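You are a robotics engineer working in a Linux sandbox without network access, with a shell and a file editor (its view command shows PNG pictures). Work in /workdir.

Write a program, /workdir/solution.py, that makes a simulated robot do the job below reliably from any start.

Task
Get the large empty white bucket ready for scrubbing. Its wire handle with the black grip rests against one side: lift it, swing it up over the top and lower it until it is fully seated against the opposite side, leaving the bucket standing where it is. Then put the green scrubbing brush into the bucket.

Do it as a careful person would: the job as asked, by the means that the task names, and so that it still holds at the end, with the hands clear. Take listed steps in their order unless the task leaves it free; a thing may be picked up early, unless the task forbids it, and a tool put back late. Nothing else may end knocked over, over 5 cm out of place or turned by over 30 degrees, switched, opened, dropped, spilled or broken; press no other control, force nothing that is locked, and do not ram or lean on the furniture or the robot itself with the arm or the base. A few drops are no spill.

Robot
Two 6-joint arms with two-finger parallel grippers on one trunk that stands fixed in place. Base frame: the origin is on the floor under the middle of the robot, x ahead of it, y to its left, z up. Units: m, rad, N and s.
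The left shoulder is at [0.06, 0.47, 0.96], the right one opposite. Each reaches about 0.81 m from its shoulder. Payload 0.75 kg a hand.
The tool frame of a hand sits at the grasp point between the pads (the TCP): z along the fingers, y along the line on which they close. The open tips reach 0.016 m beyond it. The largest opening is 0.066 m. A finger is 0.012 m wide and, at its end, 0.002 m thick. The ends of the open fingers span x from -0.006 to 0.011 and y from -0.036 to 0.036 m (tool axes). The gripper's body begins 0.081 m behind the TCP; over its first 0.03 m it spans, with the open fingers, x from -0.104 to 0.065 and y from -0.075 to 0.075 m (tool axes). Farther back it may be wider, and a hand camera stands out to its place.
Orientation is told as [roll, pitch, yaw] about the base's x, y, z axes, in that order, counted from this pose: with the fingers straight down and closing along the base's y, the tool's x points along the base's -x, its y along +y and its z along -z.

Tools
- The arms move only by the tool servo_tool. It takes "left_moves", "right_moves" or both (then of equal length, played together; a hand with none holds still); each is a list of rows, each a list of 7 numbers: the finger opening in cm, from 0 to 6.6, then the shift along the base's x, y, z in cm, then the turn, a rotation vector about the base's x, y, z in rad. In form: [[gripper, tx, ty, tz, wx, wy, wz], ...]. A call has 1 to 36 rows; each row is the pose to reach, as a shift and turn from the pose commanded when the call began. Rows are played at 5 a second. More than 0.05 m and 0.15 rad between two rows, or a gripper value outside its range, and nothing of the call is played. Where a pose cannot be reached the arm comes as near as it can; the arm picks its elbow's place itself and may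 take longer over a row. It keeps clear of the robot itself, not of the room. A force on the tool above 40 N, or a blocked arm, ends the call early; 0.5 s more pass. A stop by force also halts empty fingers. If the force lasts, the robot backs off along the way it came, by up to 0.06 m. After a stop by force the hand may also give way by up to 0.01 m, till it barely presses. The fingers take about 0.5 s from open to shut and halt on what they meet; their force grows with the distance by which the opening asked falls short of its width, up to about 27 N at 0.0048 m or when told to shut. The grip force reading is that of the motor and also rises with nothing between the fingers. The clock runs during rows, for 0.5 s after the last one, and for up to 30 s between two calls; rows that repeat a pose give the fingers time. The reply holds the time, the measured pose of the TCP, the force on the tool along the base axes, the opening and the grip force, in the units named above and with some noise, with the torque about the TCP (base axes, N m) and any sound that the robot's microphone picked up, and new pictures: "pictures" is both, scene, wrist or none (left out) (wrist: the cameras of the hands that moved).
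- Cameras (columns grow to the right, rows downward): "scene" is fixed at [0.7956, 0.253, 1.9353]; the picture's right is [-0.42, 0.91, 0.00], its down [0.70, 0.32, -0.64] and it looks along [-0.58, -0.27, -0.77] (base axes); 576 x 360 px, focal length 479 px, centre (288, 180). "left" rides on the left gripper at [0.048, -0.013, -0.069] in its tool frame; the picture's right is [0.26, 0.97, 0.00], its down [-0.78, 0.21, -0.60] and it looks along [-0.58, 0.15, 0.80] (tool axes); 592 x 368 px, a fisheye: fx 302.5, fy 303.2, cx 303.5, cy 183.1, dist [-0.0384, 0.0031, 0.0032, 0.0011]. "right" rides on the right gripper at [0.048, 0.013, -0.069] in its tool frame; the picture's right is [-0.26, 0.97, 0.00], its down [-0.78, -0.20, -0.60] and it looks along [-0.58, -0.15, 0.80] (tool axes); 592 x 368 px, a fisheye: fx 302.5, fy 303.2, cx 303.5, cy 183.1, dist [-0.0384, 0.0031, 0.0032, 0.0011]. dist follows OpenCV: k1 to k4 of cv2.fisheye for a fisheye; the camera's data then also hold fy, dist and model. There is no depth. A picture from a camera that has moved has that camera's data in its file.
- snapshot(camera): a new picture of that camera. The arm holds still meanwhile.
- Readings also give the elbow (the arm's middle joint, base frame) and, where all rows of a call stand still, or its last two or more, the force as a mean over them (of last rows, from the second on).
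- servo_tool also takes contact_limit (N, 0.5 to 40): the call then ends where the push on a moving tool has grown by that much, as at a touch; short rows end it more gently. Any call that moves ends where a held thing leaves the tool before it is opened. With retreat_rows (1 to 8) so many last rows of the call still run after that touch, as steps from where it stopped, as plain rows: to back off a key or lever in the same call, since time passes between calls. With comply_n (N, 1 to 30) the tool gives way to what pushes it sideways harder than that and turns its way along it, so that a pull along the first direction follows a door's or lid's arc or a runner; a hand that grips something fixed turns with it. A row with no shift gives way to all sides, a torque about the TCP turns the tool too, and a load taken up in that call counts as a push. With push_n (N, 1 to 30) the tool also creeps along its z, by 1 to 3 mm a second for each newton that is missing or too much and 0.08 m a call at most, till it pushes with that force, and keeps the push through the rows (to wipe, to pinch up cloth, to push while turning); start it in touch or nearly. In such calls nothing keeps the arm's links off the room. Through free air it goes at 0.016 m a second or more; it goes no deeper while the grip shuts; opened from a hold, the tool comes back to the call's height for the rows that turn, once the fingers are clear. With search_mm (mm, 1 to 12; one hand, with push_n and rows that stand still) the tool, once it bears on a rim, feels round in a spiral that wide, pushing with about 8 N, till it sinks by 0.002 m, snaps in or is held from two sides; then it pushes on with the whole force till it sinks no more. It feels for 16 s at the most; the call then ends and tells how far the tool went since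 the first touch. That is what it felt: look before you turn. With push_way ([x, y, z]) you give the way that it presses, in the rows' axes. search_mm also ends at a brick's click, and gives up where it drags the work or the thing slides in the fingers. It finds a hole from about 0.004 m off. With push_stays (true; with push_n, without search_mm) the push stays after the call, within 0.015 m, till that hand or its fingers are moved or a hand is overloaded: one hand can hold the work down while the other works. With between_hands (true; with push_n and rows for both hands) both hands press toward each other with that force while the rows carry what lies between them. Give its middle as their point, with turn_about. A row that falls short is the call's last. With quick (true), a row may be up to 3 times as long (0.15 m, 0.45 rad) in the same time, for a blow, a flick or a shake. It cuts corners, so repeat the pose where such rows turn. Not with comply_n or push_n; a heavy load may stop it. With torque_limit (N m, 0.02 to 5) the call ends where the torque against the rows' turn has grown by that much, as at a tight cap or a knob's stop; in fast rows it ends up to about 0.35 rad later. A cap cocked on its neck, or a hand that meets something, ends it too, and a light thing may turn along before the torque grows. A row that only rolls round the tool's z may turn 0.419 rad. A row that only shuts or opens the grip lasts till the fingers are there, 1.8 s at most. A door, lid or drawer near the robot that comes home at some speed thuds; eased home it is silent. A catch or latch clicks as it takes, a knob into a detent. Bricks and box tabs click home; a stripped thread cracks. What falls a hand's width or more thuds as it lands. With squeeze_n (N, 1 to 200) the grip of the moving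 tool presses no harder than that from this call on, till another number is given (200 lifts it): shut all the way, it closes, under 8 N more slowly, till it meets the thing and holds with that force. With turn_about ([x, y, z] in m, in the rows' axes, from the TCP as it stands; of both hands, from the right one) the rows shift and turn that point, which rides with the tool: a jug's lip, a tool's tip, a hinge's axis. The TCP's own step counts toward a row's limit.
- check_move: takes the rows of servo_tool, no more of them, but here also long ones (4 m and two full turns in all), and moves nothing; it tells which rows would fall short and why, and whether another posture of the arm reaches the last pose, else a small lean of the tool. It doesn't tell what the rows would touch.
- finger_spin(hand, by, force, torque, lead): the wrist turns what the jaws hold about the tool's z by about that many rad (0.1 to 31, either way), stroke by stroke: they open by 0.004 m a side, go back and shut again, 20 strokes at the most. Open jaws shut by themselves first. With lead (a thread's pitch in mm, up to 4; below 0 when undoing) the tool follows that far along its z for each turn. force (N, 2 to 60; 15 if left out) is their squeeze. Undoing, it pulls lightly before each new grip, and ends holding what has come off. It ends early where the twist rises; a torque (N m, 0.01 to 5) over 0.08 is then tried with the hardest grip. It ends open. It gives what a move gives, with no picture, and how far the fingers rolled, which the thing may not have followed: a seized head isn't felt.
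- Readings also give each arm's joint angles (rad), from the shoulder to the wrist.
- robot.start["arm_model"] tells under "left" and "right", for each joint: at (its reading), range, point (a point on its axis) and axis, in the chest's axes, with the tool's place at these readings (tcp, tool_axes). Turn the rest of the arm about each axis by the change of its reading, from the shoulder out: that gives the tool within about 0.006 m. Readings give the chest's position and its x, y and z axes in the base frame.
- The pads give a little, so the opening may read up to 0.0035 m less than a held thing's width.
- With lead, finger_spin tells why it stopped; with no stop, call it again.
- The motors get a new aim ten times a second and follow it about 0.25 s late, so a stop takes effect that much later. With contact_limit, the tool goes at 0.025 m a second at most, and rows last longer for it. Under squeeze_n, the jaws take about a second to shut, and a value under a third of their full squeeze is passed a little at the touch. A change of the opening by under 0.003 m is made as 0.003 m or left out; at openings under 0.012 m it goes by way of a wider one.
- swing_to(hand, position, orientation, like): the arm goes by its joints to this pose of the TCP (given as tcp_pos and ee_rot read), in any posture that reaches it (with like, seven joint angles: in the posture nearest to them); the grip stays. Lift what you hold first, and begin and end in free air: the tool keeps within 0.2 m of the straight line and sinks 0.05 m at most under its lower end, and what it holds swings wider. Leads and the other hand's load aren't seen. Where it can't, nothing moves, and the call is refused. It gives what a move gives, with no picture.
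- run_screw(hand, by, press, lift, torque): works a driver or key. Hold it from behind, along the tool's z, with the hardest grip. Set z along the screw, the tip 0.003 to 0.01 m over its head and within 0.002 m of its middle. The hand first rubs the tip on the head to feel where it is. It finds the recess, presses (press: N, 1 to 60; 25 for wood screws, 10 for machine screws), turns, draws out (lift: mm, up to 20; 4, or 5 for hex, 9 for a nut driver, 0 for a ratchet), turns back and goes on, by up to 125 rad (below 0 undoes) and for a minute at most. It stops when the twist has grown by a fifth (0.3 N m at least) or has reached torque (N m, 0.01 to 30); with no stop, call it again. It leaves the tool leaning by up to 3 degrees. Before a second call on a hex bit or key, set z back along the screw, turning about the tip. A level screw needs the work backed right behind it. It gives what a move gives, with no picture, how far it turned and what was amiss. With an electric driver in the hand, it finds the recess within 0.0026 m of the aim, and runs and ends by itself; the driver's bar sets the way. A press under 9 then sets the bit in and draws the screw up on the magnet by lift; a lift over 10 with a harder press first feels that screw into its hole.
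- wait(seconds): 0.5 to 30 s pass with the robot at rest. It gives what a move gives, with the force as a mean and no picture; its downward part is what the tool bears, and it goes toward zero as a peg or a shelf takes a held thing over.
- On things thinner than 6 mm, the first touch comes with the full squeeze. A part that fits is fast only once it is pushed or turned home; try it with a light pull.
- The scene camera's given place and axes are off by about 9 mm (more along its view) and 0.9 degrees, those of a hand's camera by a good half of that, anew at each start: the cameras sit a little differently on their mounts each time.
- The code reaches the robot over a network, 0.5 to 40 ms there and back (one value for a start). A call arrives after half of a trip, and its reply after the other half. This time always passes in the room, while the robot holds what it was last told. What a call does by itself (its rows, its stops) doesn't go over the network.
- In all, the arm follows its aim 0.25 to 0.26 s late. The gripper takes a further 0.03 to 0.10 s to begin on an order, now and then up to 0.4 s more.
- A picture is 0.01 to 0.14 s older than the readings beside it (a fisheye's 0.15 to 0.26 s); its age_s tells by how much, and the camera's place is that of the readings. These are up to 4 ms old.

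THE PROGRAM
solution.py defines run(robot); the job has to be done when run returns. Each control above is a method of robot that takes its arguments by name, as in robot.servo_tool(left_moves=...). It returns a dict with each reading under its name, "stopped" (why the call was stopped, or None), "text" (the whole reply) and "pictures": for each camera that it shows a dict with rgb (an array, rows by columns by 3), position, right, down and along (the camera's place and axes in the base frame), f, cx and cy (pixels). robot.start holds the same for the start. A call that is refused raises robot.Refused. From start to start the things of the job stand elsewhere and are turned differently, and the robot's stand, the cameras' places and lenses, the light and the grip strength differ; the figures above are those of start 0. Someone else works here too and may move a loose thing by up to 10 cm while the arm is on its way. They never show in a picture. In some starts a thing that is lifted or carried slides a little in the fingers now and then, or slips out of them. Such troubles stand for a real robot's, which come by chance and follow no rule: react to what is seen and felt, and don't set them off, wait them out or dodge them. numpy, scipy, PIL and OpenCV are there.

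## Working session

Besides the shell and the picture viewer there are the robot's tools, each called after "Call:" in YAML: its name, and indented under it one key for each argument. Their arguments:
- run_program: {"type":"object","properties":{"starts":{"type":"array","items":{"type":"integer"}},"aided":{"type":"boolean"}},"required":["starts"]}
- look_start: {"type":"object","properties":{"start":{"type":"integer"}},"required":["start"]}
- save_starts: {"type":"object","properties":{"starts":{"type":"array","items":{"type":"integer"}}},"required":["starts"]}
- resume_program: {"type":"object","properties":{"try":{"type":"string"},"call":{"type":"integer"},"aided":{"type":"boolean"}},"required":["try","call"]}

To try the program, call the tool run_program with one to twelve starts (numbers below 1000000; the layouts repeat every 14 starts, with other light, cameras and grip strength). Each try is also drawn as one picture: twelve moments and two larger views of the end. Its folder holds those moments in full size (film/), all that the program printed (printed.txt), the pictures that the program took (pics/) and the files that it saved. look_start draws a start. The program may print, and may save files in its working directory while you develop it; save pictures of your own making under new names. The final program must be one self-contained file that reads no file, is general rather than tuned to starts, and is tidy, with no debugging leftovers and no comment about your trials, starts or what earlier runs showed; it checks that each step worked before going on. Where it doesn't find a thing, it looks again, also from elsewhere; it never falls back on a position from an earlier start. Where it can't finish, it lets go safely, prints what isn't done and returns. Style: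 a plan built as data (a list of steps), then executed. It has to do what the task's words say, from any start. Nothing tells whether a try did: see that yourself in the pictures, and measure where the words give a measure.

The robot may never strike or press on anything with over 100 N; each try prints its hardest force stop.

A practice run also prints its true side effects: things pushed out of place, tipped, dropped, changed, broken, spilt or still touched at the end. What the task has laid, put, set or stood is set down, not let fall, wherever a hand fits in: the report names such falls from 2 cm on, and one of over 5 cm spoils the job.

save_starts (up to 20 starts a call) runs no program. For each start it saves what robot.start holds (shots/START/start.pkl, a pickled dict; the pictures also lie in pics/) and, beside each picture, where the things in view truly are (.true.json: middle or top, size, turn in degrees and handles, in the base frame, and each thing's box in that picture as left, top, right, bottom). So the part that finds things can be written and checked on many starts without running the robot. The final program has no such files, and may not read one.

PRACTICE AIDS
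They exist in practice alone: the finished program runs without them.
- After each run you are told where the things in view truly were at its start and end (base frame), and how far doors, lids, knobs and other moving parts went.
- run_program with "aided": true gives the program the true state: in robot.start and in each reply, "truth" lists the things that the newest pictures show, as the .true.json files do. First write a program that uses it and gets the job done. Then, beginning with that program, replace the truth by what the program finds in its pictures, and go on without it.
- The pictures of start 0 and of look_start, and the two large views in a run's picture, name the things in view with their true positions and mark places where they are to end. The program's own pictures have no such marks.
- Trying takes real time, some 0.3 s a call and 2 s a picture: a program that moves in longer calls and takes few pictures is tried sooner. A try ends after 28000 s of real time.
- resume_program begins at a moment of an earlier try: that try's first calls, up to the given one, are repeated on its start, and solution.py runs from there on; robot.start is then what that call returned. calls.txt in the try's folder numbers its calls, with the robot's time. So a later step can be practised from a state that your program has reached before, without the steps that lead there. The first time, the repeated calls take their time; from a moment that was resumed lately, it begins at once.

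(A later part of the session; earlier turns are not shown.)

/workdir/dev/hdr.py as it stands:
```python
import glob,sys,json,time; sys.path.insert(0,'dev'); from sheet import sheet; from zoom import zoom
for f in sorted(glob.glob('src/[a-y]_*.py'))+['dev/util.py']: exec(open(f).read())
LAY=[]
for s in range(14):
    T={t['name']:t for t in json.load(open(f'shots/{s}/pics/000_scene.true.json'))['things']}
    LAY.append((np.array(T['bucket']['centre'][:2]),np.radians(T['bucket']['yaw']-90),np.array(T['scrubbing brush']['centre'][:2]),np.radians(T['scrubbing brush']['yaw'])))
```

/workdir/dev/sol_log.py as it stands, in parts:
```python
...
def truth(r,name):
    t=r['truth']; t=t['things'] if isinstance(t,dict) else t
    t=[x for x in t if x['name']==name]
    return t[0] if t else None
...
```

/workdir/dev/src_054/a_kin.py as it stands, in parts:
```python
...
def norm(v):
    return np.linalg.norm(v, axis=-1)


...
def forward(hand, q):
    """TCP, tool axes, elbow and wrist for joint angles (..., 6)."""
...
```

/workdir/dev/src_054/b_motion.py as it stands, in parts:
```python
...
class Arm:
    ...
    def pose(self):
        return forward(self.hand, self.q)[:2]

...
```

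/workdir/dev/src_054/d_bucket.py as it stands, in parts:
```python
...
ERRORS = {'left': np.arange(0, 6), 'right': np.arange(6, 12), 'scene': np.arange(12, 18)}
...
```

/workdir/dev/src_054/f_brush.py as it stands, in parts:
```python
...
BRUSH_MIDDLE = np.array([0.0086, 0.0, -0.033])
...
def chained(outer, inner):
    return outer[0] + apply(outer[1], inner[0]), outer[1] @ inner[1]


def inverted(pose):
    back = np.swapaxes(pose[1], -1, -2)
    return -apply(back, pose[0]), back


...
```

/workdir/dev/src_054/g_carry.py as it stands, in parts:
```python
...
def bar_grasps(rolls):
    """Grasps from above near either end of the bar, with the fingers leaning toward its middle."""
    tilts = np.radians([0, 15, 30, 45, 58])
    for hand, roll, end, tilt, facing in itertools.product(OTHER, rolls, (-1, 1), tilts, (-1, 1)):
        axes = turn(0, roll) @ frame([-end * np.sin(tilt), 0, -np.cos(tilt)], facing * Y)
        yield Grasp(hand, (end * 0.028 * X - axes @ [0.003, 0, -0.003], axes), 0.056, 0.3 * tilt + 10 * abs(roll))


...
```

View /workdir/dev/c.png

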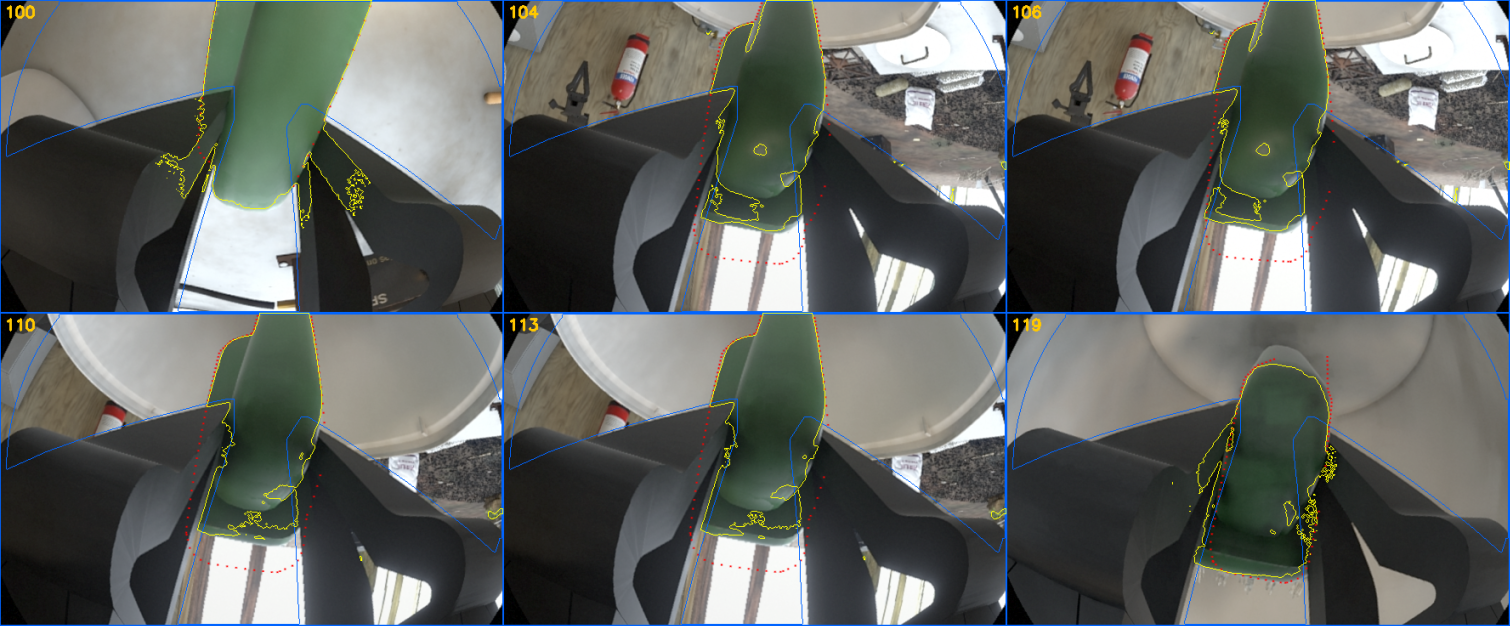

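```bash
cd /workdir && ls runs/*/log.pkl | wc -l; for f in runs/0[3-5]*/log.txt; do python3 - "$f" <<'EOF'
import re,sys
f=sys.argv[1]
for l in open(f):
    m=re.match(r'\s*(\d+) held\s+q (\S+) (.) d \[(.*?)\] \[(.*?)\]',l)
    if m:
        d=[float(x) for x in m[4].split()]; r=[float(x) for x in m[5].split()]
        if float(m[2])<.4 or max(map(abs,d))>7 or max(map(abs,r))>12: print(f.split('/')[1],re.sub(r'\s+',' ',l)[:190])
EOF
done; grep -l "slipped out" runs/*/printed.txt
```

```text
126
030_start102 20 held q 0.72 l d [3. 0. 9.] [ 0. 17. 0.] at [0.392 0.285 0.953] [-0. -1. 72.] gap 0.0235 
030_start102 20 held q 0.71 l d [ 0. 0. -8.] [ 0. -17. 0.] at [0.392 0.285 0.953] [-0. -1. 72.] gap 0.0235 
030_start102 20 held q 0.63 l d [-1. 4. 10.] [-6. 28. 1.] at [0.391 0.284 0.944] [-8. -8. 73.] gap 0.0235 
030_start102 20 held q 0.12 l d [ 1. -12. 3.] [-4. 4. 3.] at [0.413 0.306 0.948] [ -9. -48. 78.] gap 0.0235 
030_start102 21 held q 0.61 l d [3. 0. 7.] [ 0. 17. 0.] at [0.423 0.147 0.985] [-68. -0. 68.] gap 0.0235 
030_start102 21 held q 0.59 l d [ 5. -3. -9.] [ 3. -15. 0.] at [0.424 0.149 0.986] [-65. 1. 66.] gap 0.0235 
030_start102 21 held q 0.58 l d [-3. 5. 7.] [-8. 27. 1.] at [0.431 0.144 0.981] [-77. -1. 75.] gap 0.0235 
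030_start102 21 held q 0.39 l d [ 0. 2. -0.] [ 3. -1. -3.] at [0.402 0.142 0.988] [-69. 9. 35.] gap 0.0235 
030_start102 21 held q 0.11 l d [-1. 1. 5.] [-5. -3. 7.] at [0.432 0.172 0.986] [-82. -10. 122.] gap 0.0235 
030_start102 21 held q 0.39 l d [ 0. 5. -1.] [ 2. 1. -4.] at [0.391 0.143 0.99 ] [-74. 13. 17.] gap 0.0235 
030_start102 26 held q 0.62 r d [-2. -1. -6.] [-0. 17. -0.] at [0.418 0.147 0.985] [-67. -2. 68.] gap 0.0249 
030_start102 26 held q 0.61 r d [-1. -2. 7.] [ 1. -17. -0.] at [0.419 0.148 0.985] [-67. -2. 67.] gap 0.0249 
030_start102 26 held q 0.32 r d [-5. -2. 4.] [-1. 16. -3.] at [0.404 0.153 0.993] [-69. -11. 83.] gap 0.0249 
030_start102 26 held q 0.16 r d [ 1. 0. -4.] [ 4. 3. -3.] at [0.42 0.117 0.975] [-67. 10. 31.] gap 0.0249 
030_start102 26 held q 0.19 r d [-4. 0. 3.] [-5. 6. -6.] at [0.393 0.165 1. ] [-79. -23. 109.] gap 0.0249 
030_start102 26 held q 0.27 r d [-5. 1. 15.] [ -7. -10. 3.] at [0.411 0.124 0.984] [-78. 17. 29.] gap 0.0249 
030_start102 27 held q 0.57 r d [-2. 1. -6.] [ 2. 18. 0.] at [ 0.455 -0.121 1.215] [ 1. 9. 41.] gap 0.0242 
030_start102 27 held q 0.57 r d [-2. 1. 7.] [ 2. -16. 0.] at [ 0.455 -0.121 1.215] [ 1. 9. 41.] gap 0.0242 
030_start102 27 held q 0.26 r d [ 1. -0. 1.] [ 1. 7. -4.] at [ 0.468 -0.113 1.234] [ 2. -20. 36.] gap 0.0242 
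030_start102 27 held q 0.23 r d [ 0. 11. 1.] [ 5. -1. 9.] at [ 0.429 -0.126 1.207] [12. 41. 53.] gap 0.0242 
030_start102 27 held q 0.18 r d [-2. 4. 3.] [-6. 2. -7.] at [ 0.468 -0.113 1.249] [ 0. -41. 32.] gap 0.0242 
030_start102 27 held q 0.19 r d [1. 1. 4.] [-2. 3. 6.] at [ 0.43 -0.146 1.21 ] [ 8. 62. 52.] gap 0.0242 
030_start102 30 held q 0.59 r d [-1. -0. -6.] [-0. 17. -1.] at [ 0.47 -0.111 1.126] [ 2. 20. 42.] gap 0.0242 
030_start102 30 held q 0.60 r d [-2. 0. 7.] [ -0. -17. 0.] at [ 0.47 -0.11 1.126] [ 2. 20. 42.] gap 0.0242 
030_start102 30 held q 0.35 r d [-4. -2. 2.] [-1. 17. -4.] at [ 0.475 -0.109 1.141] [ 2. 3. 39.] gap 0.0242 
030_start102 30 held q 0.09 r d [1. 2. 1.] [-2. 2. -5.] at [ 0.451 -0.128 1.124] [-6. 57. 35.] gap 0.0242 
030_start102 30 held q 0.20 r d [-6. -2. 0.] [-2. 2. -8.] at [ 0.486 -0.101 1.151] [ 5. -28. 32.] gap 0.0242 
030_start102 30 held q 0.21 r d [ 0. -1. 3.] [-2. 0. 6.] at [ 0.444 -0.135 1.128] [18. 71. 61.] gap 0.0242 
030_start102 31 held q 0.57 r d [-0. -0. -7.] [-0. 17. -1.] at [ 0.491 -0.089 0.935] [ 2. 25. 41.] gap 0.0242 
030_start102 31 held q 0.57 r d [-0. -0. 6.] [ 0. -17. 0.] at [ 0.491 -0.089 0.935] [ 2. 26. 41.] gap 0.0242 
030_start102 31 held q 0.35 r d [-4. -5. 2.] [ 2. 11. -5.] at [ 0.501 -0.085 0.95 ] [ 5. 2. 37.] gap 0.0242 
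030_start102 31 held q 0.01 r d [-0. 0. 1.] [ 1. 3. -0.] at [ 0.471 -0.106 0.937] [ 2. 63. 41.] gap 0.0242 
030_start102 31 held q 0.17 r d [-5. -1. -0.] [-4. 6. -8.] at [ 0.508 -0.079 0.958] [ 1. -20. 33.] gap 0.0242 
030_start102 31 held q 0.11 r d [1. 1. 4.] [-4. -1. 6.] at [ 0.467 -0.112 0.94 ] [18. 75. 63.] gap 0.0242 
030_start104 25 held q 0.59 l d [-1. -2. 6.] [ 2. -17. -0.] at [0.429 0.295 0.955] [ 2. -0. 160.] gap 0.0221 
030_start104 25 held q 0.65 l d [-1. 3. -3.] [-5. 16. 0.] at [0.43 0.294 0.964] [ -6. -1. 160.] gap 0.0221 
030_start104 25 held q 0.35 l d [ 7. 1. -0.] [-1. -6. 3.] at [0.442 0.289 0.935] [ -1. 28. 163.] gap 0.0221 
030_start104 25 held q 0.23 l d [5. 0. 2.] [-2. -4. 4.] at [0.459 0.284 0.934] [ 1. 48. 165.] gap 0.0221 
030_start104 25 held q 0.36 l d [-3. -4. 3.] [-1. 12. -5.] at [0.43 0.298 0.993] [ 4. -39. 154.] gap 0.0221 
030_start104 26 held q 0.50 l d [-2. -3. 8.] [ 8. -18. -0.] at [0.392 0.046 1.244] [ 8. 52. 128.] gap 0.0218 
030_start104 26 held q 0.53 l d [-0. 2. -1.] [-1. 16. 0.] at [0.388 0.05 1.251] [ 0. 51. 129.] gap 0.0218 
030_start104 26 held q 0.36 l d [ 4. 3. -0.] [ 1. -11. 3.] at [0.405 0.024 1.243] [ 16. 76. 143.] gap 0.0218 
030_start104 26 held q 0.34 l d [-2. -1. 3.] [ 1. 4. -5.] at [0.378 0.067 1.257] [ -0. 22. 124.] gap 0.0218 
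030_start104 26 held q 0.25 l d [0. 1. 0.] [ 0. -1. 5.] at [0.415 0.015 1.262] [158. 76. -75.] gap 0.0218 
030_start104 26 held q 0.38 l d [3. 1. 2.] [-4. 10. -7.] at [0.372 0.077 1.264] [ -4. 11. 122.] gap 0.0218 
030_start104 29 held q 0.50 l d [-5. -3. 3.] [ 5. -15. 0.] at [0.414 0.028 1.15 ] [ 8. 41. 128.] gap 0.0218 
030_start104 29 held q 0.48 l d [-1. 3. -4.] [-5. 17. -1.] at [0.408 0.034 1.157] [ -1. 39. 130.] gap 0.0218 
030_start104 29 held q 0.30 l d [ 5. 3. -3.] [-2. -8. 4.] at [0.424 0.01 1.142] [ 8. 65. 136.] gap 0.0218 
030_start104 29 held q 0.38 l d [ 2. -1. -1.] [-2. 6. -5.] at [0.397 0.052 1.165] [ 1. 11. 124.] gap 0.0218 
030_start104 29 held q 0.25 l d [-0. -3. 4.] [ 2. -3. 6.] at [0.433 0.005 1.157] [ 68. 84. -169.] gap 0.0218 
030_start104 29 held q 0.21 l d [-3. -1. 1.] [-5. 8. -8.] at [0.397 0.054 1.177] [ 0. -4. 122.] gap 0.0218 
030_start104 30 held q 0.52 l d [-2. -1. 9.] [ 4. -10. 2.] at [0.427 0.008 0.936] [ 9. 32. 128.] gap 0.0211 
030_start104 30 held q 0.38 l d [1. 2. 1.] [ 1. -10. 4.] at [ 0.437 -0.009 0.925] [ 9. 50. 132.] gap 0.0211 
030_start104 30 held q 0.36 l d [-1. -2. 1.] [ 1. -1. -5.] at [0.416 0.027 0.957] [ 7. -10. 122.] gap 0.0211 
030_start104 30 held q 0.37 l d [7. 4. 2.] [-1. -9. 6.] at [ 0.445 -0.02 0.92 ] [ 15. 67. 139.] gap 0.0211 
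030_start104 30 held q 0.23 l d [-1. -2. -5.] [-1. -3. -7.] at [0.413 0.033 0.967] [ 9. -28. 118.] gap 0.0211 
030_start107 21 held q 0.59 l d [-1. 1. -6.] [-1. 17. 0.] at [0.489 0.236 0.96 ] [ -1. 1. -69.] gap 0.0252 
030_start107 21 held q 0.59 l d [-1. 1. 8.] [ -1. -17. 0.] at [0.489 0.236 0.96 ] [ -1. 1. -69.] gap 0.0252 
030_start107 21 held q 0.20 l d [ 1. -2. -2.] [ 3. -7. 5.] at [0.496 0.219 0.986] [ -0. -41. -63.] gap 0.0252 
030_start107 21 held q 0.11 l d [ 1. -1. -1.] [ 1. -1. 2.] at [0.48 0.259 0.945] [ 2. 34. -68.] gap 0.0252 
030_start107 21 held q 0.17 l d [ 0. -2. -6.] [2. 4. 2.] at [0.494 0.219 0.992] [ -0. -47. -67.] gap 0.0252 
030_start107 21 held q 0.05 l d [0. 0. 1.] [1. 5. 3.] at [0.476 0.274 0.95 ] [ 5. 57. -64.] gap 0.0252 
030_start107 22 held q 0.41 l d [-1. -0. -7.] [ 0. 17. 0.] at [ 0.461 -0.052 1.208] [ 46. 1. -68.] gap 0.0252 
030_start107 22 held q 0.38 l d [-0. 2. 7.] [ -3. -14. 3.] at [ 0.462 -0.05 1.209] [ 44. 1. -63.] gap 0.0252 
030_start107 22 held q 0.16 l d [ 0. 0. -2.] [-4. 12. -5.] at [ 0.451 -0.065 1.219] [ 46. -10. -88.] gap 0.0252 
030_start107 22 held q 0.22 l d [-1. 1. -1.] [ 0. 1. -3.] at [ 0.461 -0.024 1.2 ] [ 52. 26. -42.] gap 0.0252 
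030_start107 22 held q 0.15 l d [-2. 5. -0.] [ 5. 7. -6.] at [ 0.448 -0.069 1.235] [ 61. -23. -107.] gap 0.0252 
030_start107 22 held q 0.21 l d [-1. 2. -3.] [0. 7. 4.] at [ 0.454 -0.006 1.203] [ 65. 32. -15.] gap 0.0252 
030_start107 27 held q 0.52 r d [1. 0. 7.] [-2. 18. -0.] at [ 0.457 -0.042 1.212] [ 45. 2. -70.] gap 0.0224 
030_start107 27 held q 0.52 r d [ 4. 1. -8.] [ -1. -10. -1.] at [ 0.457 -0.043 1.212] [ 46. 7. -67.] gap 0.0224 
030_start107 27 held q 0.25 r d [ 2. -5. 4.] [ 8. 4. -5.] at [ 0.464 -0.06 1.21 ] [ 60. -15. -97.] gap 0.0224 
030_start107 27 held q 0.35 r d [ 1. -1. -2.] [-5. -8. 3.] at [ 0.442 -0.039 1.221] [ 47. 17. -49.] gap 0.0224 
030_start107 27 held q 0.21 r d [-0. -4. 8.] [ 6. 14. -7.] at [ 0.468 -0.061 1.207] [ 62. -18. -105.] gap 0.0224 
030_start107 27 held q 0.31 r d [ 2. -3. -0.] [-5. -7. 4.] at [ 0.433 -0.041 1.227] [ 54. 26. -32.] gap 0.0224 
030_start107 28 held q 0.63 r d [-3. -0. 12.] [ 0. 14. 1.] at [ 0.425 -0.097 1.245] [ -1. -62. 45.] gap 0.0224 
030_start107 28 held q 0.62 r d [-4. 1. -9.] [ -1. -20. -1.] at [ 0.425 -0.096 1.245] [ -2. -61. 45.] gap 0.0224 
030_start107 28 held q 0.63 r d [ 2. -1. 21.] [ 1. 31. 1.] at [ 0.425 -0.097 1.245] [ -1. -62. 45.] gap 0.0224 
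030_start107 28 held q 0.26 r d [ 3. -10. 0.] [ 4. 1. 13.] at [ 0.446 -0.084 1.274] [-146. -67. -169.] gap 0.0224 
030_start107 28 held q 0.38 r d [ 6. -1. 0.] [-6. -6. 5.] at [ 0.413 -0.114 1.251] [ -8. -13. 51.] gap 0.0224 
030_start107 31 held q 0.66 r d [ 1. -2. 10.] [ 2. 17. 1.] at [ 0.457 -0.061 1.149] [ 1. -53. 44.] gap 0.0224 
030_start107 31 held q 0.64 r d [ 1. 1. -10.] [ -0. -16. -1.] at [ 0.458 -0.06 1.151] [ -1. -52. 44.] gap 0.0224 
030_start107 31 held q 0.59 r d [ -2. -10. 4.] [15. 27. -0.] at [ 0.468 -0.05 1.144] [ 17. -60. 41.] gap 0.0224 
030_start107 31 held q 0.23 r d [ 4. 10. -1.] [-7. 7. -7.] at [ 0.474 -0.035 1.171] [128. -79. -91.] gap 0.0224 
030_start107 32 held q 0.60 r d [ 5. -2. 9.] [ 2. 19. 1.] at [ 0.479 -0.044 0.939] [ -1. -34. 45.] gap 0.0224 
030_start107 32 held q 0.61 r d [ 4. -1. -10.] [ 2. -15. -0.] at [ 0.48 -0.043 0.939] [ -1. -33. 45.] gap 0.0224 
030_start107 32 held q 0.54 r d [-1. -9. 7.] [14. 27. 1.] at [ 0.486 -0.038 0.929] [ 12. -43. 44.] gap 0.0224 
030_start107 32 held q 0.27 r d [1. 9. 3.] [-7. 11. -6.] at [ 0.495 -0.02 0.943] [ 16. -75. 20.] gap 0.0224 
030_start111 24 held q 0.66 l d [-1. -0. 9.] [ -0. -17. -0.] at [0.36 0.361 0.954] [ -0. 0. 101.] gap 0.0224 
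030_start111 24 held q 0.65 l d [ 1. -1. -9.] [ 0. 17. -0.] at [0.36 0.361 0.954] [ 0. -0. 101.] gap 0.0224 
030_start111 24 held q 0.56 l d [-0. -1. 9.] [ 1. -25. 1.] at [0.36 0.356 0.944] [ 1. 9. 102.] gap 0.0224 
030_start111 24 held q 0.35 l d [ 0. 3. -2.] [4. 3. 6.] at [0.352 0.368 0.978] [ -0. -32. 108.] gap 0.0224 
030_start111 24 held q 0.13 l d [-1. -3. -3.] [ 1. -5. 4.] at [0.368 0.322 0.932] [ 6. 46. 107.] gap 0.0224 
030_start111 25 held q 0.51 l d [-1. 0. -8.] [ 2. 16. 1.] at [0.407 0.079 1.246] [ 2. 63. 131.] gap 0.0224 
030_start111 25 held q 0.47 l d [-1. 3. 17.] [ -2. -24. 2.] at [0.41 0.073 1.244] [ 4. 74. 137.] gap 0.0224 
030_start111 25 held q 0.38 l d [ 1. 4. -4.] [-4. -1. -5.] at [0.39 0.1 1.245] [ -8. 28. 125.] gap 0.0224 
030_start111 25 held q 0.17 l d [-0. -6. 3.] [ 7. -5. 6.] at [0.43 0.056 1.266] [173. 69. -65.] gap 0.0224 
030_start111 25 held q 0.39 l d [-2. 0. -2.] [-4. 7. -7.] at [0.387 0.106 1.256] [ -6. 19. 124.] gap 0.0224 
030_start111 28 held q 0.52 l d [ 1. 2. 16.] [ -1. -17. 1.] at [0.424 0.056 1.147] [ 3. 52. 135.] gap 0.0221 
030_start111 28 held q 0.36 l d [ 5. 2. -1.] [ 0. -12. 5.] at [0.444 0.031 1.143] [ 19. 73. 149.] gap 0.0221 
030_start111 28 held q 0.23 l d [-0. 4. -1.] [2. 5. 6.] at [0.409 0.065 1.157] [ 7. 22. 140.] gap 0.0221 
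030_start111 28 held q 0.10 l d [-1. -8. 4.] [ 6. -14. -12.] at [0.458 0.032 1.156] [-82. 79. 46.] gap 0.0221 
030_start111 29 held q 0.57 l d [-4. -4. 2.] [ 6. -21. 2.] at [0.455 0.024 0.93 ] [ 11. 27. 132.] gap 0.0218 
030_start111 29 held q 0.35 l d [11. 3. -3.] [-1. -8. 6.] at [0.465 0.007 0.917] [ 11. 57. 141.] gap 0.0218 
030_start111 29 held q 0.18 l d [ 2. -6. -1.] [ 5. -3. 8.] at [ 0.481 -0.003 0.934] [ 44. 77. 167.] gap 0.0218 
030_start112 21 held q 0.67 l d [-3. -0. 9.] [ 0. -18. 0.] at [0.365 0.081 0.952] [ 2. -0. -67.] gap 0.0250 
030_start112 21 held q 0.67 l d [-0. -0. -7.] [ 0. 16. 0.] at [0.365 0.081 0.952] [ 2. -1. -67.] gap 0.0250 
030_start112 21 held q 0.18 l d [ 1. -8. -1.] [ -0. -4. -11.] at [0.348 0.096 0.934] [ -6. 30. -79.] gap 0.0250 
030_start112 21 held q 0.26 l d [-6. 5. -2.] [ 4. 8. 10.] at [0.373 0.082 0.968] [ -0. -26. -57.] gap 0.0250 
030_start112 21 held q 0.05 l d [-0. 1. -1.] [0. 1. 1.] at [0.351 0.116 0.934] [ 3. 53. -64.] gap 0.0250 
030_start112 21 held q 0.17 l d [-1. -5. -2.] [ 2. 4. -7.] at [0.363 0.07 0.986] [ 12. -47. -80.] gap 0.0250 
030_start112 28 held q 0.65 l d [-1. -0. 8.] [ -0. -14. -1.] at [0.358 0.13 0.962] [ 1. 2. -36.] gap 0.0250 
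030_start112 28 held q 0.64 l d [ 1. -0. -9.] [-1. 20. -1.] at [0.358 0.13 0.962] [ 1. 2. -36.] gap 0.0250 
030_start112 28 held q 0.18 l d [-0. -8. 0.] [ 2. -2. -11.] at [0.337 0.136 0.946] [ -3. 31. -47.] gap 0.0250 
030_start112 28 held q 0.21 l d [-6. 6. 1.] [-2. 6. 9.] at [0.363 0.133 0.983] [ -6. -29. -26.] gap 0.0250 
030_start112 28 held q 0.09 l d [-0. -1. 1.] [-0. 0. 0.] at [0.33 0.15 0.946] [ 3. 50. -34.] gap 0.0250 
030_start112 28 held q 0.15 l d [-1. -1. -0.] [-3. -2. -8.] at [0.361 0.121 1.001] [ 11. -54. -52.] gap 0.0250 
030_start112 29 held q 0.57 l d [-2. -0. 5.] [ 1. -26. 0.] at [0.417 0.089 0.972] [ 45. -7. -95.] gap 0.0253 
030_start112 29 held q 0.55 l d [ -2. -0. -12.] [1. 8. 1.] at [0.417 0.089 0.972] [ 45. -8. -96.] gap 0.0253 
030_start112 29 held q 0.20 l d [ 1. -2. 6.] [ 6. -14. -6.] at [0.424 0.103 0.962] [ 49. 18. -79.] gap 0.0253 
030_start112 29 held q 0.38 l d [-1. 9. 6.] [ 3. 2. 10.] at [0.404 0.089 1.002] [ 49. -30. -106.] gap 0.0253 
030_start112 29 held q 0.09 l d [ 0. -0. 1.] [-0. -0. -1.] at [0.428 0.128 0.959] [ 56. 34. -49.] gap 0.0253 
030_start112 29 held q 0.22 l d [-6. -4. 0.] [ 0. 9. -5.] at [0.391 0.092 0.992] [ 56. -25. -126.] gap 0.0253 
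030_start112 34 held q 0.56 r d [-2. 1. -7.] [ -0. -18. -0.] at [0.407 0.096 0.98 ] [ 44. 3. -88.] gap 0.0221 
030_start112 34 held q 0.56 r d [-2. 2. 8.] [-1. 14. -1.] at [0.408 0.097 0.98 ] [ 44. 2. -91.] gap 0.0221 
030_start112 34 held q 0.21 r d [-4. -5. -2.] [-2. -4. 14.] at [0.394 0.111 0.987] [ 52. 13. -55.] gap 0.0221 
030_start112 34 held q 0.32 r d [ 3. -11. -3.] [9. 4. 7.] at [0.409 0.074 0.969] [ 54. -23. -104.] gap 0.0221 
030_start112 34 held q 0.11 r d [ 1. -5. 3.] [-7. -6. 15.] at [0.387 0.105 0.991] [ 55. 21. -42.] gap 0.0221 
030_start112 34 held q 0.27 r d [ -4. -10. -6.] [ 7. 13. 10.] at [0.415 0.069 0.963] [ 51. -31. -108.] gap 0.0221 
030_start112 35 held q 0.61 r d [ 3. -1. -6.] [ -0. -17. 1.] at [ 0.435 -0.199 1.199] [ -0. 1. -144.] gap 0.0221 
030_start112 35 held q 0.61 r d [ 5. -1. 8.] [ 0. 17. 1.] at [ 0.435 -0.199 1.199] [ -0. 1. -144.] gap 0.0221 
030_start112 35 held q 0.24 r d [4. 4. 1.] [ 2. -6. -6.] at [ 0.445 -0.198 1.211] [ -3. 29. -153.] gap 0.0221 
030_start112 35 held q 0.46 r d [-5. -2. 10.] [-1. 21. 5.] at [ 0.436 -0.196 1.189] [ -4. -12. -141.] gap 0.0221 
030_start112 35 held q 0.18 r d [4. 2. 3.] [ 1. -9. -1.] at [ 0.444 -0.196 1.219] [ -1. 43. -147.] gap 0.0221 
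030_start112 35 held q 0.30 r d [-3. -9. 0.] [ 4. 20. 10.] at [ 0.416 -0.205 1.181] [ -4. -30. -135.] gap 0.0221 
030_start112 38 held q 0.65 r d [ 1. 0. -7.] [ 1. -21. -0.] at [ 0.45 -0.188 1.112] [ 1. -16. -145.] gap 0.0218 
030_start112 38 held q 0.66 r d [3. 0. 7.] [ 1. 13. -0.] at [ 0.45 -0.188 1.112] [ 1. -16. -145.] gap 0.0218 
030_start112 38 held q 0.22 r d [1. 2. 2.] [ 7. -8. -8.] at [ 0.461 -0.185 1.123] [ 4. 14. -152.] gap 0.0218 
< truncated lines 139-1308 >
... -31. 48.] gap 0.0220 | brush [0.41, 0.206, 0.963] yaw 46 tilt 34 low 0.880 
048_start5007 21 held q 0.69 l d [ -3. -1. -10.] [ 4. -24. -1.] at [0.412 0.207 0.972] [-20. -29. 47.] gap 0.0220 | brush [0.41, 0.206, 0.963] yaw 46 tilt 34 low 0.880 
048_start5007 21 held q 0.64 l d [-2. 4. 11.] [-5. 19. 0.] at [0.419 0.21 0.968] [-31. -37. 52.] gap 0.0220 | brush [0.41, 0.206, 0.963] yaw 46 tilt 34 low 0.880 
048_start5007 21 held q 0.29 l d [2. 1. 4.] [-3. -0. 5.] at [0.434 0.225 0.984] [-65. -61. 95.] gap 0.0220 | brush [0.41, 0.206, 0.963] yaw 46 tilt 34 low 0.880 
048_start5007 21 held q 0.25 l d [2. 0. 4.] [10. 4. -4.] at [0.386 0.202 0.991] [-15. 27. 20.] gap 0.0220 | brush [0.41, 0.206, 0.963] yaw 46 tilt 34 low 0.880 
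048_start5007 26 held q 0.26 r d [ 2. -2. -0.] [-1. 7. -3.] at [0.409 0.207 0.99 ] [-21. -33. 45.] gap 0.0252 | brush [0.404, 0.199, 0.973] yaw 44 tilt 30 low 0.896 
048_start5007 26 held q 0.26 r d [-3. -1. 6.] [-2. -6. 3.] at [0.403 0.198 0.973] [-21. -11. 43.] gap 0.0252 | brush [0.404, 0.199, 0.973] yaw 44 tilt 30 low 0.896 
048_start5007 26 held q 0.18 r d [ 1. -4. -5.] [ -0. -2. -10.] at [0.411 0.212 1.005] [-22. -60. 49.] gap 0.0252 | brush [0.404, 0.199, 0.973] yaw 44 tilt 30 low 0.896 
048_start5007 26 held q 0.07 r d [ 1. -1. -4.] [-6. -2. -2.] at [0.401 0.186 0.955] [-26. 7. 31.] gap 0.0252 | brush [0.404, 0.199, 0.973] yaw 44 tilt 30 low 0.896 
048_start5007 26 held q 0.16 r d [-0. -5. -3.] [ -4. -2. -13.] at [0.404 0.209 1.019] [-32. -77. 59.] gap 0.0252 | brush [0.404, 0.199, 0.973] yaw 44 tilt 30 low 0.896 
048_start5007 26 held q 0.05 r d [-0. -0. -1.] [ 1. 4. -1.] at [0.385 0.179 0.951] [-21. 30. 23.] gap 0.0252 | brush [0.404, 0.199, 0.973] yaw 44 tilt 30 low 0.896 
048_start5007 27 held q 0.56 r d [-0. -1. -8.] [ 1. 18. 1.] at [ 0.472 -0.059 1.211] [ 2. 12. 46.] gap 0.0252 | brush [0.467, -0.067, 1.211] yaw 45 tilt 11 low 1.154 
048_start5007 27 held q 0.37 r d [ 6. -0. 4.] [ 1. -11. 2.] at [ 0.47 -0.059 1.206] [ 2. 17. 47.] gap 0.0252 | brush [0.467, -0.067, 1.211] yaw 45 tilt 11 low 1.154 
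048_start5007 27 held q 0.25 r d [ -1. -10. 0.] [-5. 1. -2.] at [ 0.493 -0.057 1.233] [ -4. -22. 43.] gap 0.0252 | brush [0.467, -0.067, 1.211] yaw 45 tilt 11 low 1.154 
048_start5007 27 held q 0.08 r d [-2. -0. -1.] [-3. -0. 0.] at [ 0.451 -0.082 1.206] [-3. 45. 45.] gap 0.0252 | brush [0.467, -0.067, 1.211] yaw 45 tilt 11 low 1.154 
048_start5007 27 held q 0.15 r d [ 1. -4. -5.] [ -0. -6. -12.] at [ 0.497 -0.044 1.247] [ 11. -45. 28.] gap 0.0252 | brush [0.467, -0.067, 1.211] yaw 45 tilt 11 low 1.154 
048_start5007 27 held q 0.00 r d [0. 0. 0.] [0. 0. 0.] at [ 0.441 -0.09 1.209] [-0. 63. 45.] gap 0.0252 | brush [0.467, -0.067, 1.211] yaw 45 tilt 11 low 1.154 
048_start5007 30 held q 0.37 r d [-5. -3. -5.] [ 3. 9. -2.] at [ 0.477 -0.054 1.131] [ 4. 15. 44.] gap 0.0252 | brush [0.471, -0.063, 1.129] yaw 45 tilt 23 low 1.059 
048_start5007 30 held q 0.32 r d [5. 2. 1.] [-1. -8. 2.] at [ 0.469 -0.058 1.122] [ 2. 33. 48.] gap 0.0252 | brush [0.471, -0.063, 1.129] yaw 45 tilt 23 low 1.059 
048_start5007 30 held q 0.27 r d [-3. -7. -2.] [-4. 1. 1.] at [ 0.496 -0.047 1.144] [-3. -9. 48.] gap 0.0252 | brush [0.471, -0.063, 1.129] yaw 45 tilt 23 low 1.059 
048_start5007 30 held q 0.09 r d [-1. -1. -0.] [0. 1. 1.] at [ 0.452 -0.078 1.129] [ 4. 59. 49.] gap 0.0252 | brush [0.471, -0.063, 1.129] yaw 45 tilt 23 low 1.059 
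048_start5007 30 held q 0.15 r d [ 1. -4. -6.] [ -2. -1. -12.] at [ 0.503 -0.035 1.155] [ 5. -28. 33.] gap 0.0252 | brush [0.471, -0.063, 1.129] yaw 45 tilt 23 low 1.059 
048_start5007 30 held q 0.00 r d [0. 0. 0.] [-0. 0. 0.] at [ 0.444 -0.086 1.134] [ 3. 75. 47.] gap 0.0252 | brush [0.471, -0.063, 1.129] yaw 45 tilt 23 low 1.059 
048_start5007 31 held q 0.59 r d [-4. 1. -6.] [-1. 14. -1.] at [ 0.495 -0.038 0.941] [ 0. 32. 44.] gap 0.0252 | brush [0.491, -0.045, 0.94] yaw 43 tilt 32 low 0.861 
048_start5007 31 held q 0.39 r d [5. 2. 1.] [-0. -8. 2.] at [ 0.487 -0.042 0.934] [ 3. 44. 47.] gap 0.0252 | brush [0.491, -0.045, 0.94] yaw 43 tilt 32 low 0.861 
048_start5007 31 held q 0.26 r d [-2. -7. -5.] [-3. 2. 1.] at [ 0.517 -0.028 0.947] [-2. 3. 46.] gap 0.0252 | brush [0.491, -0.045, 0.94] yaw 43 tilt 32 low 0.861 
048_start5007 31 held q 0.05 r d [-1. -0. -0.] [-1. 0. -0.] at [ 0.474 -0.06 0.945] [ 0. 70. 45.] gap 0.0252 | brush [0.491, -0.045, 0.94] yaw 43 tilt 32 low 0.861 
048_start5007 31 held q 0.16 r d [-4. -5. 0.] [-3. 6. 3.] at [ 0.52 -0.022 0.961] [ -3. -11. 49.] gap 0.0252 | brush [0.491, -0.045, 0.94] yaw 43 tilt 32 low 0.861 
048_start5007 31 held q 0.00 r d [0. 0. 0.] [-0. 0. 0.] at [ 0.465 -0.068 0.953] [11. 87. 54.] gap 0.0252 | brush [0.491, -0.045, 0.94] yaw 43 tilt 32 low 0.861 
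048_start5014 20 held q 0.08 l d [-0. 2. -0.] [3. 3. 9.] at [0.339 0.304 0.957] [ 3. 3. 162.] gap 0.0238 | brush [0.353, 0.3, 0.935] yaw 153 tilt 30 low 0.858 
048_start5014 20 held q 0.64 l d [ 4. 0. -7.] [ 0. 13. 1.] at [0.354 0.302 0.94 ] [ 0. 30. 154.] gap 0.0238 | brush [0.353, 0.3, 0.935] yaw 153 tilt 30 low 0.858 
048_start5014 20 held q 0.39 l d [-0. -3. 1.] [-3. 4. -8.] at [0.335 0.318 0.984] [ 2. -31. 144.] gap 0.0238 | brush [0.353, 0.3, 0.935] yaw 153 tilt 30 low 0.858 
048_start5014 20 held q 0.53 l d [ 2. -2. 7.] [ 4. -17. 1.] at [0.36 0.299 0.936] [ 4. 34. 154.] gap 0.0238 | brush [0.353, 0.3, 0.935] yaw 153 tilt 30 low 0.858 
048_start5014 20 held q 0.00 l d [0. 0. 0.] [0. 0. 0.] at [0.332 0.313 0.999] [ -1. -52. 154.] gap 0.0238 | brush [0.353, 0.3, 0.935] yaw 153 tilt 30 low 0.858 
048_start5014 21 held q 0.58 l d [-2. 0. 10.] [ -0. -17. -0.] at [0.323 0.099 1.246] [ 2. 68. 128.] gap 0.0238 | brush [0.324, 0.092, 1.243] yaw 125 tilt 66 low 1.152 
048_start5014 21 held q 0.57 l d [ 0. -0. -10.] [ 0. 18. -0.] at [0.323 0.099 1.247] [ 2. 67. 128.] gap 0.0238 | brush [0.324, 0.092, 1.243] yaw 125 tilt 66 low 1.152 
048_start5014 21 held q 0.15 l d [-1. -6. 5.] [ 4. -7. -12.] at [0.341 0.085 1.257] [-109. 79. 15.] gap 0.0238 | brush [0.324, 0.092, 1.243] yaw 125 tilt 66 low 1.152 
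048_start5014 21 held q 0.37 l d [-0. -2. 1.] [ 0. 0. -5.] at [0.308 0.126 1.252] [ -2. 33. 121.] gap 0.0238 | brush [0.324, 0.092, 1.243] yaw 125 tilt 66 low 1.152 
048_start5014 21 held q 0.21 l d [ -1. -10. 1.] [ 6. -3. -15.] at [0.352 0.075 1.271] [-147. 61. -24.] gap 0.0238 | brush [0.324, 0.092, 1.243] yaw 125 tilt 66 low 1.152 
048_start5014 24 held q 0.58 l d [-4. -0. 10.] [ 0. -18. -0.] at [0.339 0.081 1.144] [ 2. 51. 127.] gap 0.0238 | brush [0.339, 0.075, 1.142] yaw 126 tilt 51 low 1.051 
048_start5014 24 held q 0.60 l d [ -2. -0. -10.] [ 0. 16. -0.] at [0.339 0.081 1.144] [ 3. 51. 128.] gap 0.0238 | brush [0.339, 0.075, 1.142] yaw 126 tilt 51 low 1.051 
048_start5014 24 held q 0.36 l d [ 2. -6. 8.] [ 11. -20. -9.] at [0.35 0.07 1.137] [ -6. 65. 109.] gap 0.0238 | brush [0.339, 0.075, 1.142] yaw 126 tilt 51 low 1.051 
048_start5014 24 held q 0.30 l d [-0. -3. 2.] [ 0. 4. -5.] at [0.326 0.105 1.157] [ 0. 22. 122.] gap 0.0238 | brush [0.339, 0.075, 1.142] yaw 126 tilt 51 low 1.051 
048_start5014 24 held q 0.20 l d [ 0. -11. 0.] [ 9. -11. -14.] at [0.37 0.053 1.152] [-96. 78. 23.] gap 0.0238 | brush [0.339, 0.075, 1.142] yaw 126 tilt 51 low 1.051 
048_start5014 24 held q 0.33 l d [-0. -2. 1.] [-2. -0. -7.] at [0.32 0.116 1.167] [ -1. 0. 119.] gap 0.0238 | brush [0.339, 0.075, 1.142] yaw 126 tilt 51 low 1.051 
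048_start5014 25 held q 0.49 l d [ 3. 4. 14.] [ -6. -13. 2.] at [0.354 0.057 0.934] [ -3. 38. 129.] gap 0.0235 | brush [0.353, 0.056, 0.934] yaw 125 tilt 24 low 0.862 
048_start5014 25 held q 0.19 l d [ 2. -4. 5.] [ 3. -2. 3.] at [0.374 0.035 0.932] [ 13. 66. 136.] gap 0.0235 | brush [0.353, 0.056, 0.934] yaw 125 tilt 24 low 0.862 
048_start5014 25 held q 0.32 l d [ 0. 3. -2.] [-5. -1. -3.] at [0.344 0.074 0.952] [ -4. -1. 123.] gap 0.0235 | brush [0.353, 0.056, 0.934] yaw 125 tilt 24 low 0.862 
048_start5014 25 held q 0.11 l d [ 1. 1. -0.] [-0. -5. 0.] at [0.384 0.018 0.934] [ 8. 81. 134.] gap 0.0235 | brush [0.353, 0.056, 0.934] yaw 125 tilt 24 low 0.862 
048_start5014 25 held q 0.33 l d [ 0. 3. -5.] [-8. 3. -6.] at [0.342 0.08 0.962] [ -5. -15. 120.] gap 0.0235 | brush [0.353, 0.056, 0.934] yaw 125 tilt 24 low 0.862 
048_start5015 21 held q 0.63 l d [-3. 0. 9.] [ -0. -17. -1.] at [0.389 0.357 0.96 ] [ -1. -1. -56.] gap 0.0252 | brush [0.388, 0.361, 0.951] yaw -54 tilt 1 low 0.909 
048_start5015 21 held q 0.63 l d [-0. 0. -8.] [-1. 16. -1.] at [0.389 0.357 0.96 ] [ -1. -1. -56.] gap 0.0252 | brush [0.388, 0.361, 0.951] yaw -54 tilt 1 low 0.909 
048_start5015 21 held q 0.19 l d [ 3. -8. 1.] [ 3. -4. -13.] at [0.372 0.367 0.941] [ -5. 29. -70.] gap 0.0252 | brush [0.388, 0.361, 0.951] yaw -54 tilt 1 low 0.909 
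048_start5015 21 held q 0.29 l d [-1. -2. 4.] [-0. 10. -3.] at [0.388 0.354 0.983] [ 2. -25. -59.] gap 0.0252 | brush [0.388, 0.361, 0.951] yaw -54 tilt 1 low 0.909 
048_start5015 21 held q 0.25 l d [ 0. -2. 6.] [ 0. -1. 3.] at [0.37 0.382 0.944] [ 4. 50. -51.] gap 0.0252 | brush [0.388, 0.361, 0.951] yaw -54 tilt 1 low 0.909 
048_start5015 21 held q 0.32 l d [ 0. -1. -1.] [-3. 0. -6.] at [0.391 0.348 0.998] [ 5. -51. -65.] gap 0.0252 | brush [0.388, 0.361, 0.951] yaw -54 tilt 1 low 0.909 
048_start5015 22 held q 0.53 l d [-3. -1. 5.] [ 0. -17. 0.] at [0.369 0.193 0.973] [ 46. 23. -112.] gap 0.0252 | brush [0.369, 0.194, 0.968] yaw -111 tilt 50 low 0.888 
048_start5015 22 held q 0.52 l d [ -1. -1. -10.] [ 0. 17. 1.] at [0.369 0.193 0.973] [ 46. 23. -112.] gap 0.0252 | brush [0.369, 0.194, 0.968] yaw -111 tilt 50 low 0.888 
048_start5015 22 held q 0.14 l d [-2. -3. 4.] [ 0. -0. 3.] at [0.382 0.212 0.975] [ 66. 40. -77.] gap 0.0252 | brush [0.369, 0.194, 0.968] yaw -111 tilt 50 low 0.888 
048_start5015 22 held q 0.34 l d [-5. -4. 5.] [ 2. 5. -2.] at [0.346 0.194 0.988] [ 43. 3. -135.] gap 0.0252 | brush [0.369, 0.194, 0.968] yaw -111 tilt 50 low 0.888 
048_start5015 22 held q 0.18 l d [ 0. -3. 4.] [3. 2. 2.] at [0.389 0.22 0.978] [ 87. 46. -51.] gap 0.0252 | brush [0.369, 0.194, 0.968] yaw -111 tilt 50 low 0.888 
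048_start5015 22 held q 0.31 l d [ 0. 1. -2.] [-5. -2. -5.] at [0.332 0.185 0.994] [ 39. -12. -154.] gap 0.0252 | brush [0.369, 0.194, 0.968] yaw -111 tilt 50 low 0.888 
048_start5015 27 held q 0.60 r d [-1. 0. -7.] [ 1. -17. -0.] at [0.366 0.189 0.972] [ 46. 24. -112.] gap 0.0234 | brush [0.369, 0.187, 0.967] yaw -112 tilt 50 low 0.887 
048_start5015 27 held q 0.57 r d [-1. 0. 8.] [ 0. 17. 0.] at [0.366 0.19 0.972] [ 46. 24. -113.] gap 0.0234 | brush [0.369, 0.187, 0.967] yaw -112 tilt 50 low 0.887 
048_start5015 27 held q 0.17 r d [-2. 0. -1.] [2. 5. 2.] at [0.361 0.204 0.989] [ 72. 44. -71.] gap 0.0234 | brush [0.369, 0.187, 0.967] yaw -112 tilt 50 low 0.887 
048_start5015 27 held q 0.33 r d [-3. -4. -4.] [-1. 12. 7.] at [0.368 0.177 0.953] [ 39. 3. -123.] gap 0.0234 | brush [0.369, 0.187, 0.967] yaw -112 tilt 50 low 0.887 
048_start5015 27 held q 0.16 r d [ 2. 2. -1.] [ 7. -2. -6.] at [0.358 0.199 0.994] [ 85. 55. -59.] gap 0.0234 | brush [0.369, 0.187, 0.967] yaw -112 tilt 50 low 0.887 
048_start5015 27 held q 0.14 r d [-1. -0. 2.] [-10. 4. 2.] at [0.353 0.167 0.955] [ 31. -13. -143.] gap 0.0234 | brush [0.369, 0.187, 0.967] yaw -112 tilt 50 low 0.887 
048_start5015 28 held q 0.64 r d [ 3. 0. -6.] [ 0. -16. -1.] at [ 0.394 -0.126 1.202] [ 0. -4. -135.] gap 0.0234 | brush [0.402, -0.127, 1.199] yaw -134 tilt 5 low 1.150 
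048_start5015 28 held q 0.64 r d [4. 0. 8.] [-0. 17. -0.] at [ 0.395 -0.126 1.202] [ -0. -5. -135.] gap 0.0234 | brush [0.402, -0.127, 1.199] yaw -134 tilt 5 low 1.150 
048_start5015 28 held q 0.28 r d [ 5. 3. -4.] [ 4. -8. -8.] at [ 0.404 -0.121 1.209] [ -0. 21. -142.] gap 0.0234 | brush [0.402, -0.127, 1.199] yaw -134 tilt 5 low 1.150 
048_start5015 28 held q 0.44 r d [-2. -3. 0.] [-2. 20. 5.] at [ 0.385 -0.13 1.189] [ -5. -19. -130.] gap 0.0234 | brush [0.402, -0.127, 1.199] yaw -134 tilt 5 low 1.150 
048_start5015 28 held q 0.16 r d [ 3. 6. -1.] [ 8. -2. -11.] at [ 0.413 -0.118 1.222] [ -4. 43. -150.] gap 0.0234 | brush [0.402, -0.127, 1.199] yaw -134 tilt 5 low 1.150 
048_start5015 28 held q 0.06 r d [-1. 1. -1.] [-2. -5. -3.] at [ 0.373 -0.148 1.203] [ 2. -61. -139.] gap 0.0234 | brush [0.402, -0.127, 1.199] yaw -134 tilt 5 low 1.150 
048_start5015 31 held q 0.68 r d [ 1. -0. -7.] [ 0. -18. 0.] at [ 0.418 -0.106 1.12 ] [ -0. -13. -134.] gap 0.0234 | brush [0.424, -0.109, 1.12] yaw -135 tilt 14 low 1.059 
048_start5015 31 held q 0.68 r d [ 1. -0. 7.] [-0. 16. 0.] at [ 0.418 -0.105 1.12 ] [ -1. -14. -134.] gap 0.0234 | brush [0.424, -0.109, 1.12] yaw -135 tilt 14 low 1.059 
048_start5015 31 held q 0.26 r d [ 3. 4. -2.] [ 3. -4. -7.] at [ 0.431 -0.099 1.127] [ -0. 17. -143.] gap 0.0234 | brush [0.424, -0.109, 1.12] yaw -135 tilt 14 low 1.059 
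048_start5015 31 held q 0.38 r d [-4. -3. 0.] [-1. 19. 5.] at [ 0.408 -0.11 1.11 ] [ -6. -28. -129.] gap 0.0234 | brush [0.424, -0.109, 1.12] yaw -135 tilt 14 low 1.059 
048_start5015 31 held q 0.14 r d [ 3. 2. -3.] [ 5. -10. -5.] at [ 0.433 -0.096 1.133] [ 0. 29. -141.] gap 0.0234 | brush [0.424, -0.109, 1.12] yaw -135 tilt 14 low 1.059 
048_start5015 31 held q 0.12 r d [-2. -1. -0.] [-8. -4. 4.] at [ 0.395 -0.123 1.127] [ -17. -68. -124.] gap 0.0234 | brush [0.424, -0.109, 1.12] yaw -135 tilt 14 low 1.059 
048_start5015 32 held q 0.63 r d [2. 0. 8.] [-0. 22. -0.] at [ 0.445 -0.077 0.922] [ -0. -14. -135.] gap 0.0234 | brush [0.45, -0.08, 0.924] yaw -135 tilt 15 low 0.862 
048_start5015 32 held q 0.30 r d [3. 1. 2.] [ 5. -17. -4.] at [ 0.448 -0.077 0.934] [ 4. -2. -139.] gap 0.0234 | brush [0.45, -0.08, 0.924] yaw -135 tilt 15 low 0.862 
048_start5015 32 held q 0.37 r d [-1. -5. -2.] [ 1. 18. 7.] at [ 0.429 -0.086 0.915] [ -5. -35. -127.] gap 0.0234 | brush [0.45, -0.08, 0.924] yaw -135 tilt 15 low 0.862 
048_start5015 32 held q 0.10 r d [ 4. 4. -2.] [-1. -5. -1.] at [ 0.459 -0.067 0.935] [ -2. 27. -137.] gap 0.0234 | brush [0.45, -0.08, 0.924] yaw -135 tilt 15 low 0.862 
048_start5015 32 held q 0.11 r d [ 0. 2. -2.] [-7. -1. -1.] at [ 0.42 -0.099 0.933] [ -5. -72. -137.] gap 0.0234 | brush [0.45, -0.08, 0.924] yaw -135 tilt 15 low 0.862 
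051_start205 15 held q 0.57 l d [ 3. -8. 3.] [-6. 9. -4.] at [0.401 0.509 0.941] [-105. -10. -85.] gap 0.0364 | brush [0.406, 0.51, 0.936] yaw 104 tilt 106 low 0.890 
053_start201 28 held q 0.59 r d [ 1. -1. -3.] [ 1. 14. -1.] at [ 0.396 -0.115 1.202] [ 1. 19. 46.] gap 0.0230 | brush [0.405, -0.121, 1.199] yaw 46 tilt 19 low 1.132 
053_start205 26 held q 0.37 r d [ 0. -1. 1.] [-1. -0. -0.] at [0.367 0.179 0.974] [-19. -22. 43.] gap 0.0252 | brush [0.361, 0.169, 0.966] yaw 44 tilt 29 low 0.889 
053_start205 31 held q 0.60 r d [-2. 0. 3.] [ -0. -14. -0.] at [ 0.493 -0.04 0.933] [-1. 23. 45.] gap 0.0252 | brush [0.489, -0.049, 0.932] yaw 43 tilt 23 low 0.861 
053_start3021 26 held q 0.46 r d [-8. -1. -5.] [-3. -7. 2.] at [0.323 0.174 0.98 ] [ 69. 29. -86.] gap 0.0233 | brush [0.319, 0.17, 0.97] yaw -86 tilt 70 low 0.894 
runs/048_start5009/printed.txt
```

```bash
cd /workdir && cat > dev/heldset.py <<'EOF'
exec(open('dev/hdr.py').read())
import pickle,re,os
D=[]
for f in sorted(glob.glob('runs/0*/log.txt')):
    run=f.split('/')[1]
    if not os.path.exists(f[:-3]+'pkl') or int(run[:3])<30: continue
    L=None; held=None; last=-1
    for l in open(f):
        m=re.match(r'\s+take (.) end([+-]1) t(\d+) cam-(\w+)(?: roll (\S+))?',l)
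        if m:
            held=None; roll=float(m[5] or 0)
            for g in bar_grasps([0,-.45,.45]):
                z=g.pose[1][:,2]; end=np.sign(g.pose[0][0])
                if (g.hand[0],end,round(np.degrees(np.arcsin(abs(z[0])))),'out' if g.pose[1][0,0]*end>0 else 'in')==(m[1],int(m[2]),int(m[3]),m[4]) and abs(np.degrees(np.arctan2(z[1],-z[2]))-roll)<2: held=inverted(g.pose)
        m=re.match(r'\s*(\d+) held\s+q (\S+) .* gap (\S+)',l)
        if m and int(m[1])!=last and held is not None:
            last=int(m[1]); L=L or pickle.load(open(f[:-3]+'pkl','rb')); d,B,T,step=L[last][:4]
            if 'green' not in d or not .011<float(m[3])<.03: continue
            tool=forward(d['name'],d['q']+B['mean'][ERRORS[d['name']]])[:2]
            t=truth({'truth':T},'scrubbing brush') if T else None
            D.append(dict(run=run,i=last,view=d,tool=tool,held=held,truth=t,step=step))
pickle.dump(D,open('dev/heldset.pkl','wb')); print(len(D),sum(d['truth'] is not None for d in D))
for d in D:
    t=d['truth']
    if t:
        W=chained(d['tool'],d['held']); e=W[0]+W[1]@BRUSH_MIDDLE-t['centre']; dt=np.degrees(np.arccos(W[1][2,2]))-t['tilt']
        if norm(e)>.02 or abs(dt)>12: print(d['run'],d['i'],(e*1000).round(),round(dt))
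EOF
python3 dev/heldset.py | head -70
```

```text
361 172
048_start201 21 [10. 23.  2.] 0
048_start201 27 [-21.  -6. -27.] -91
048_start201 28 [ -3. -30.  35.] 38
048_start3014 27 [-9. 25. 10.] -1
048_start5014 20 [-13.  10.  22.] -30
048_start5014 21 [-14.  26.   7.] -30
048_start5014 24 [-12.  24.  11.] -30
048_start5014 25 [-5. 13. 16.] -20
050_start3014 30 [ 27. -16.   5.] -2
053_start201 21 [10. 23.  3.] 0
053_start201 28 [-5. 12.  6.] -15
053_start201 31 [-2. 11.  3.] -16
053_start205 31 [-2.  5. -3.] 14
053_start3014 27 [-6. 23. 11.] 1
053_start3014 31 [13. 17. -1.] -2
053_start3014 32 [11. 20. -2.] -1
053_start5011 24 [  7. -18.  -7.] 5
053_start5011 27 [ 15. -19.  -7.] 7
053_start5011 37 [ 0. -7.  1.] 12
```

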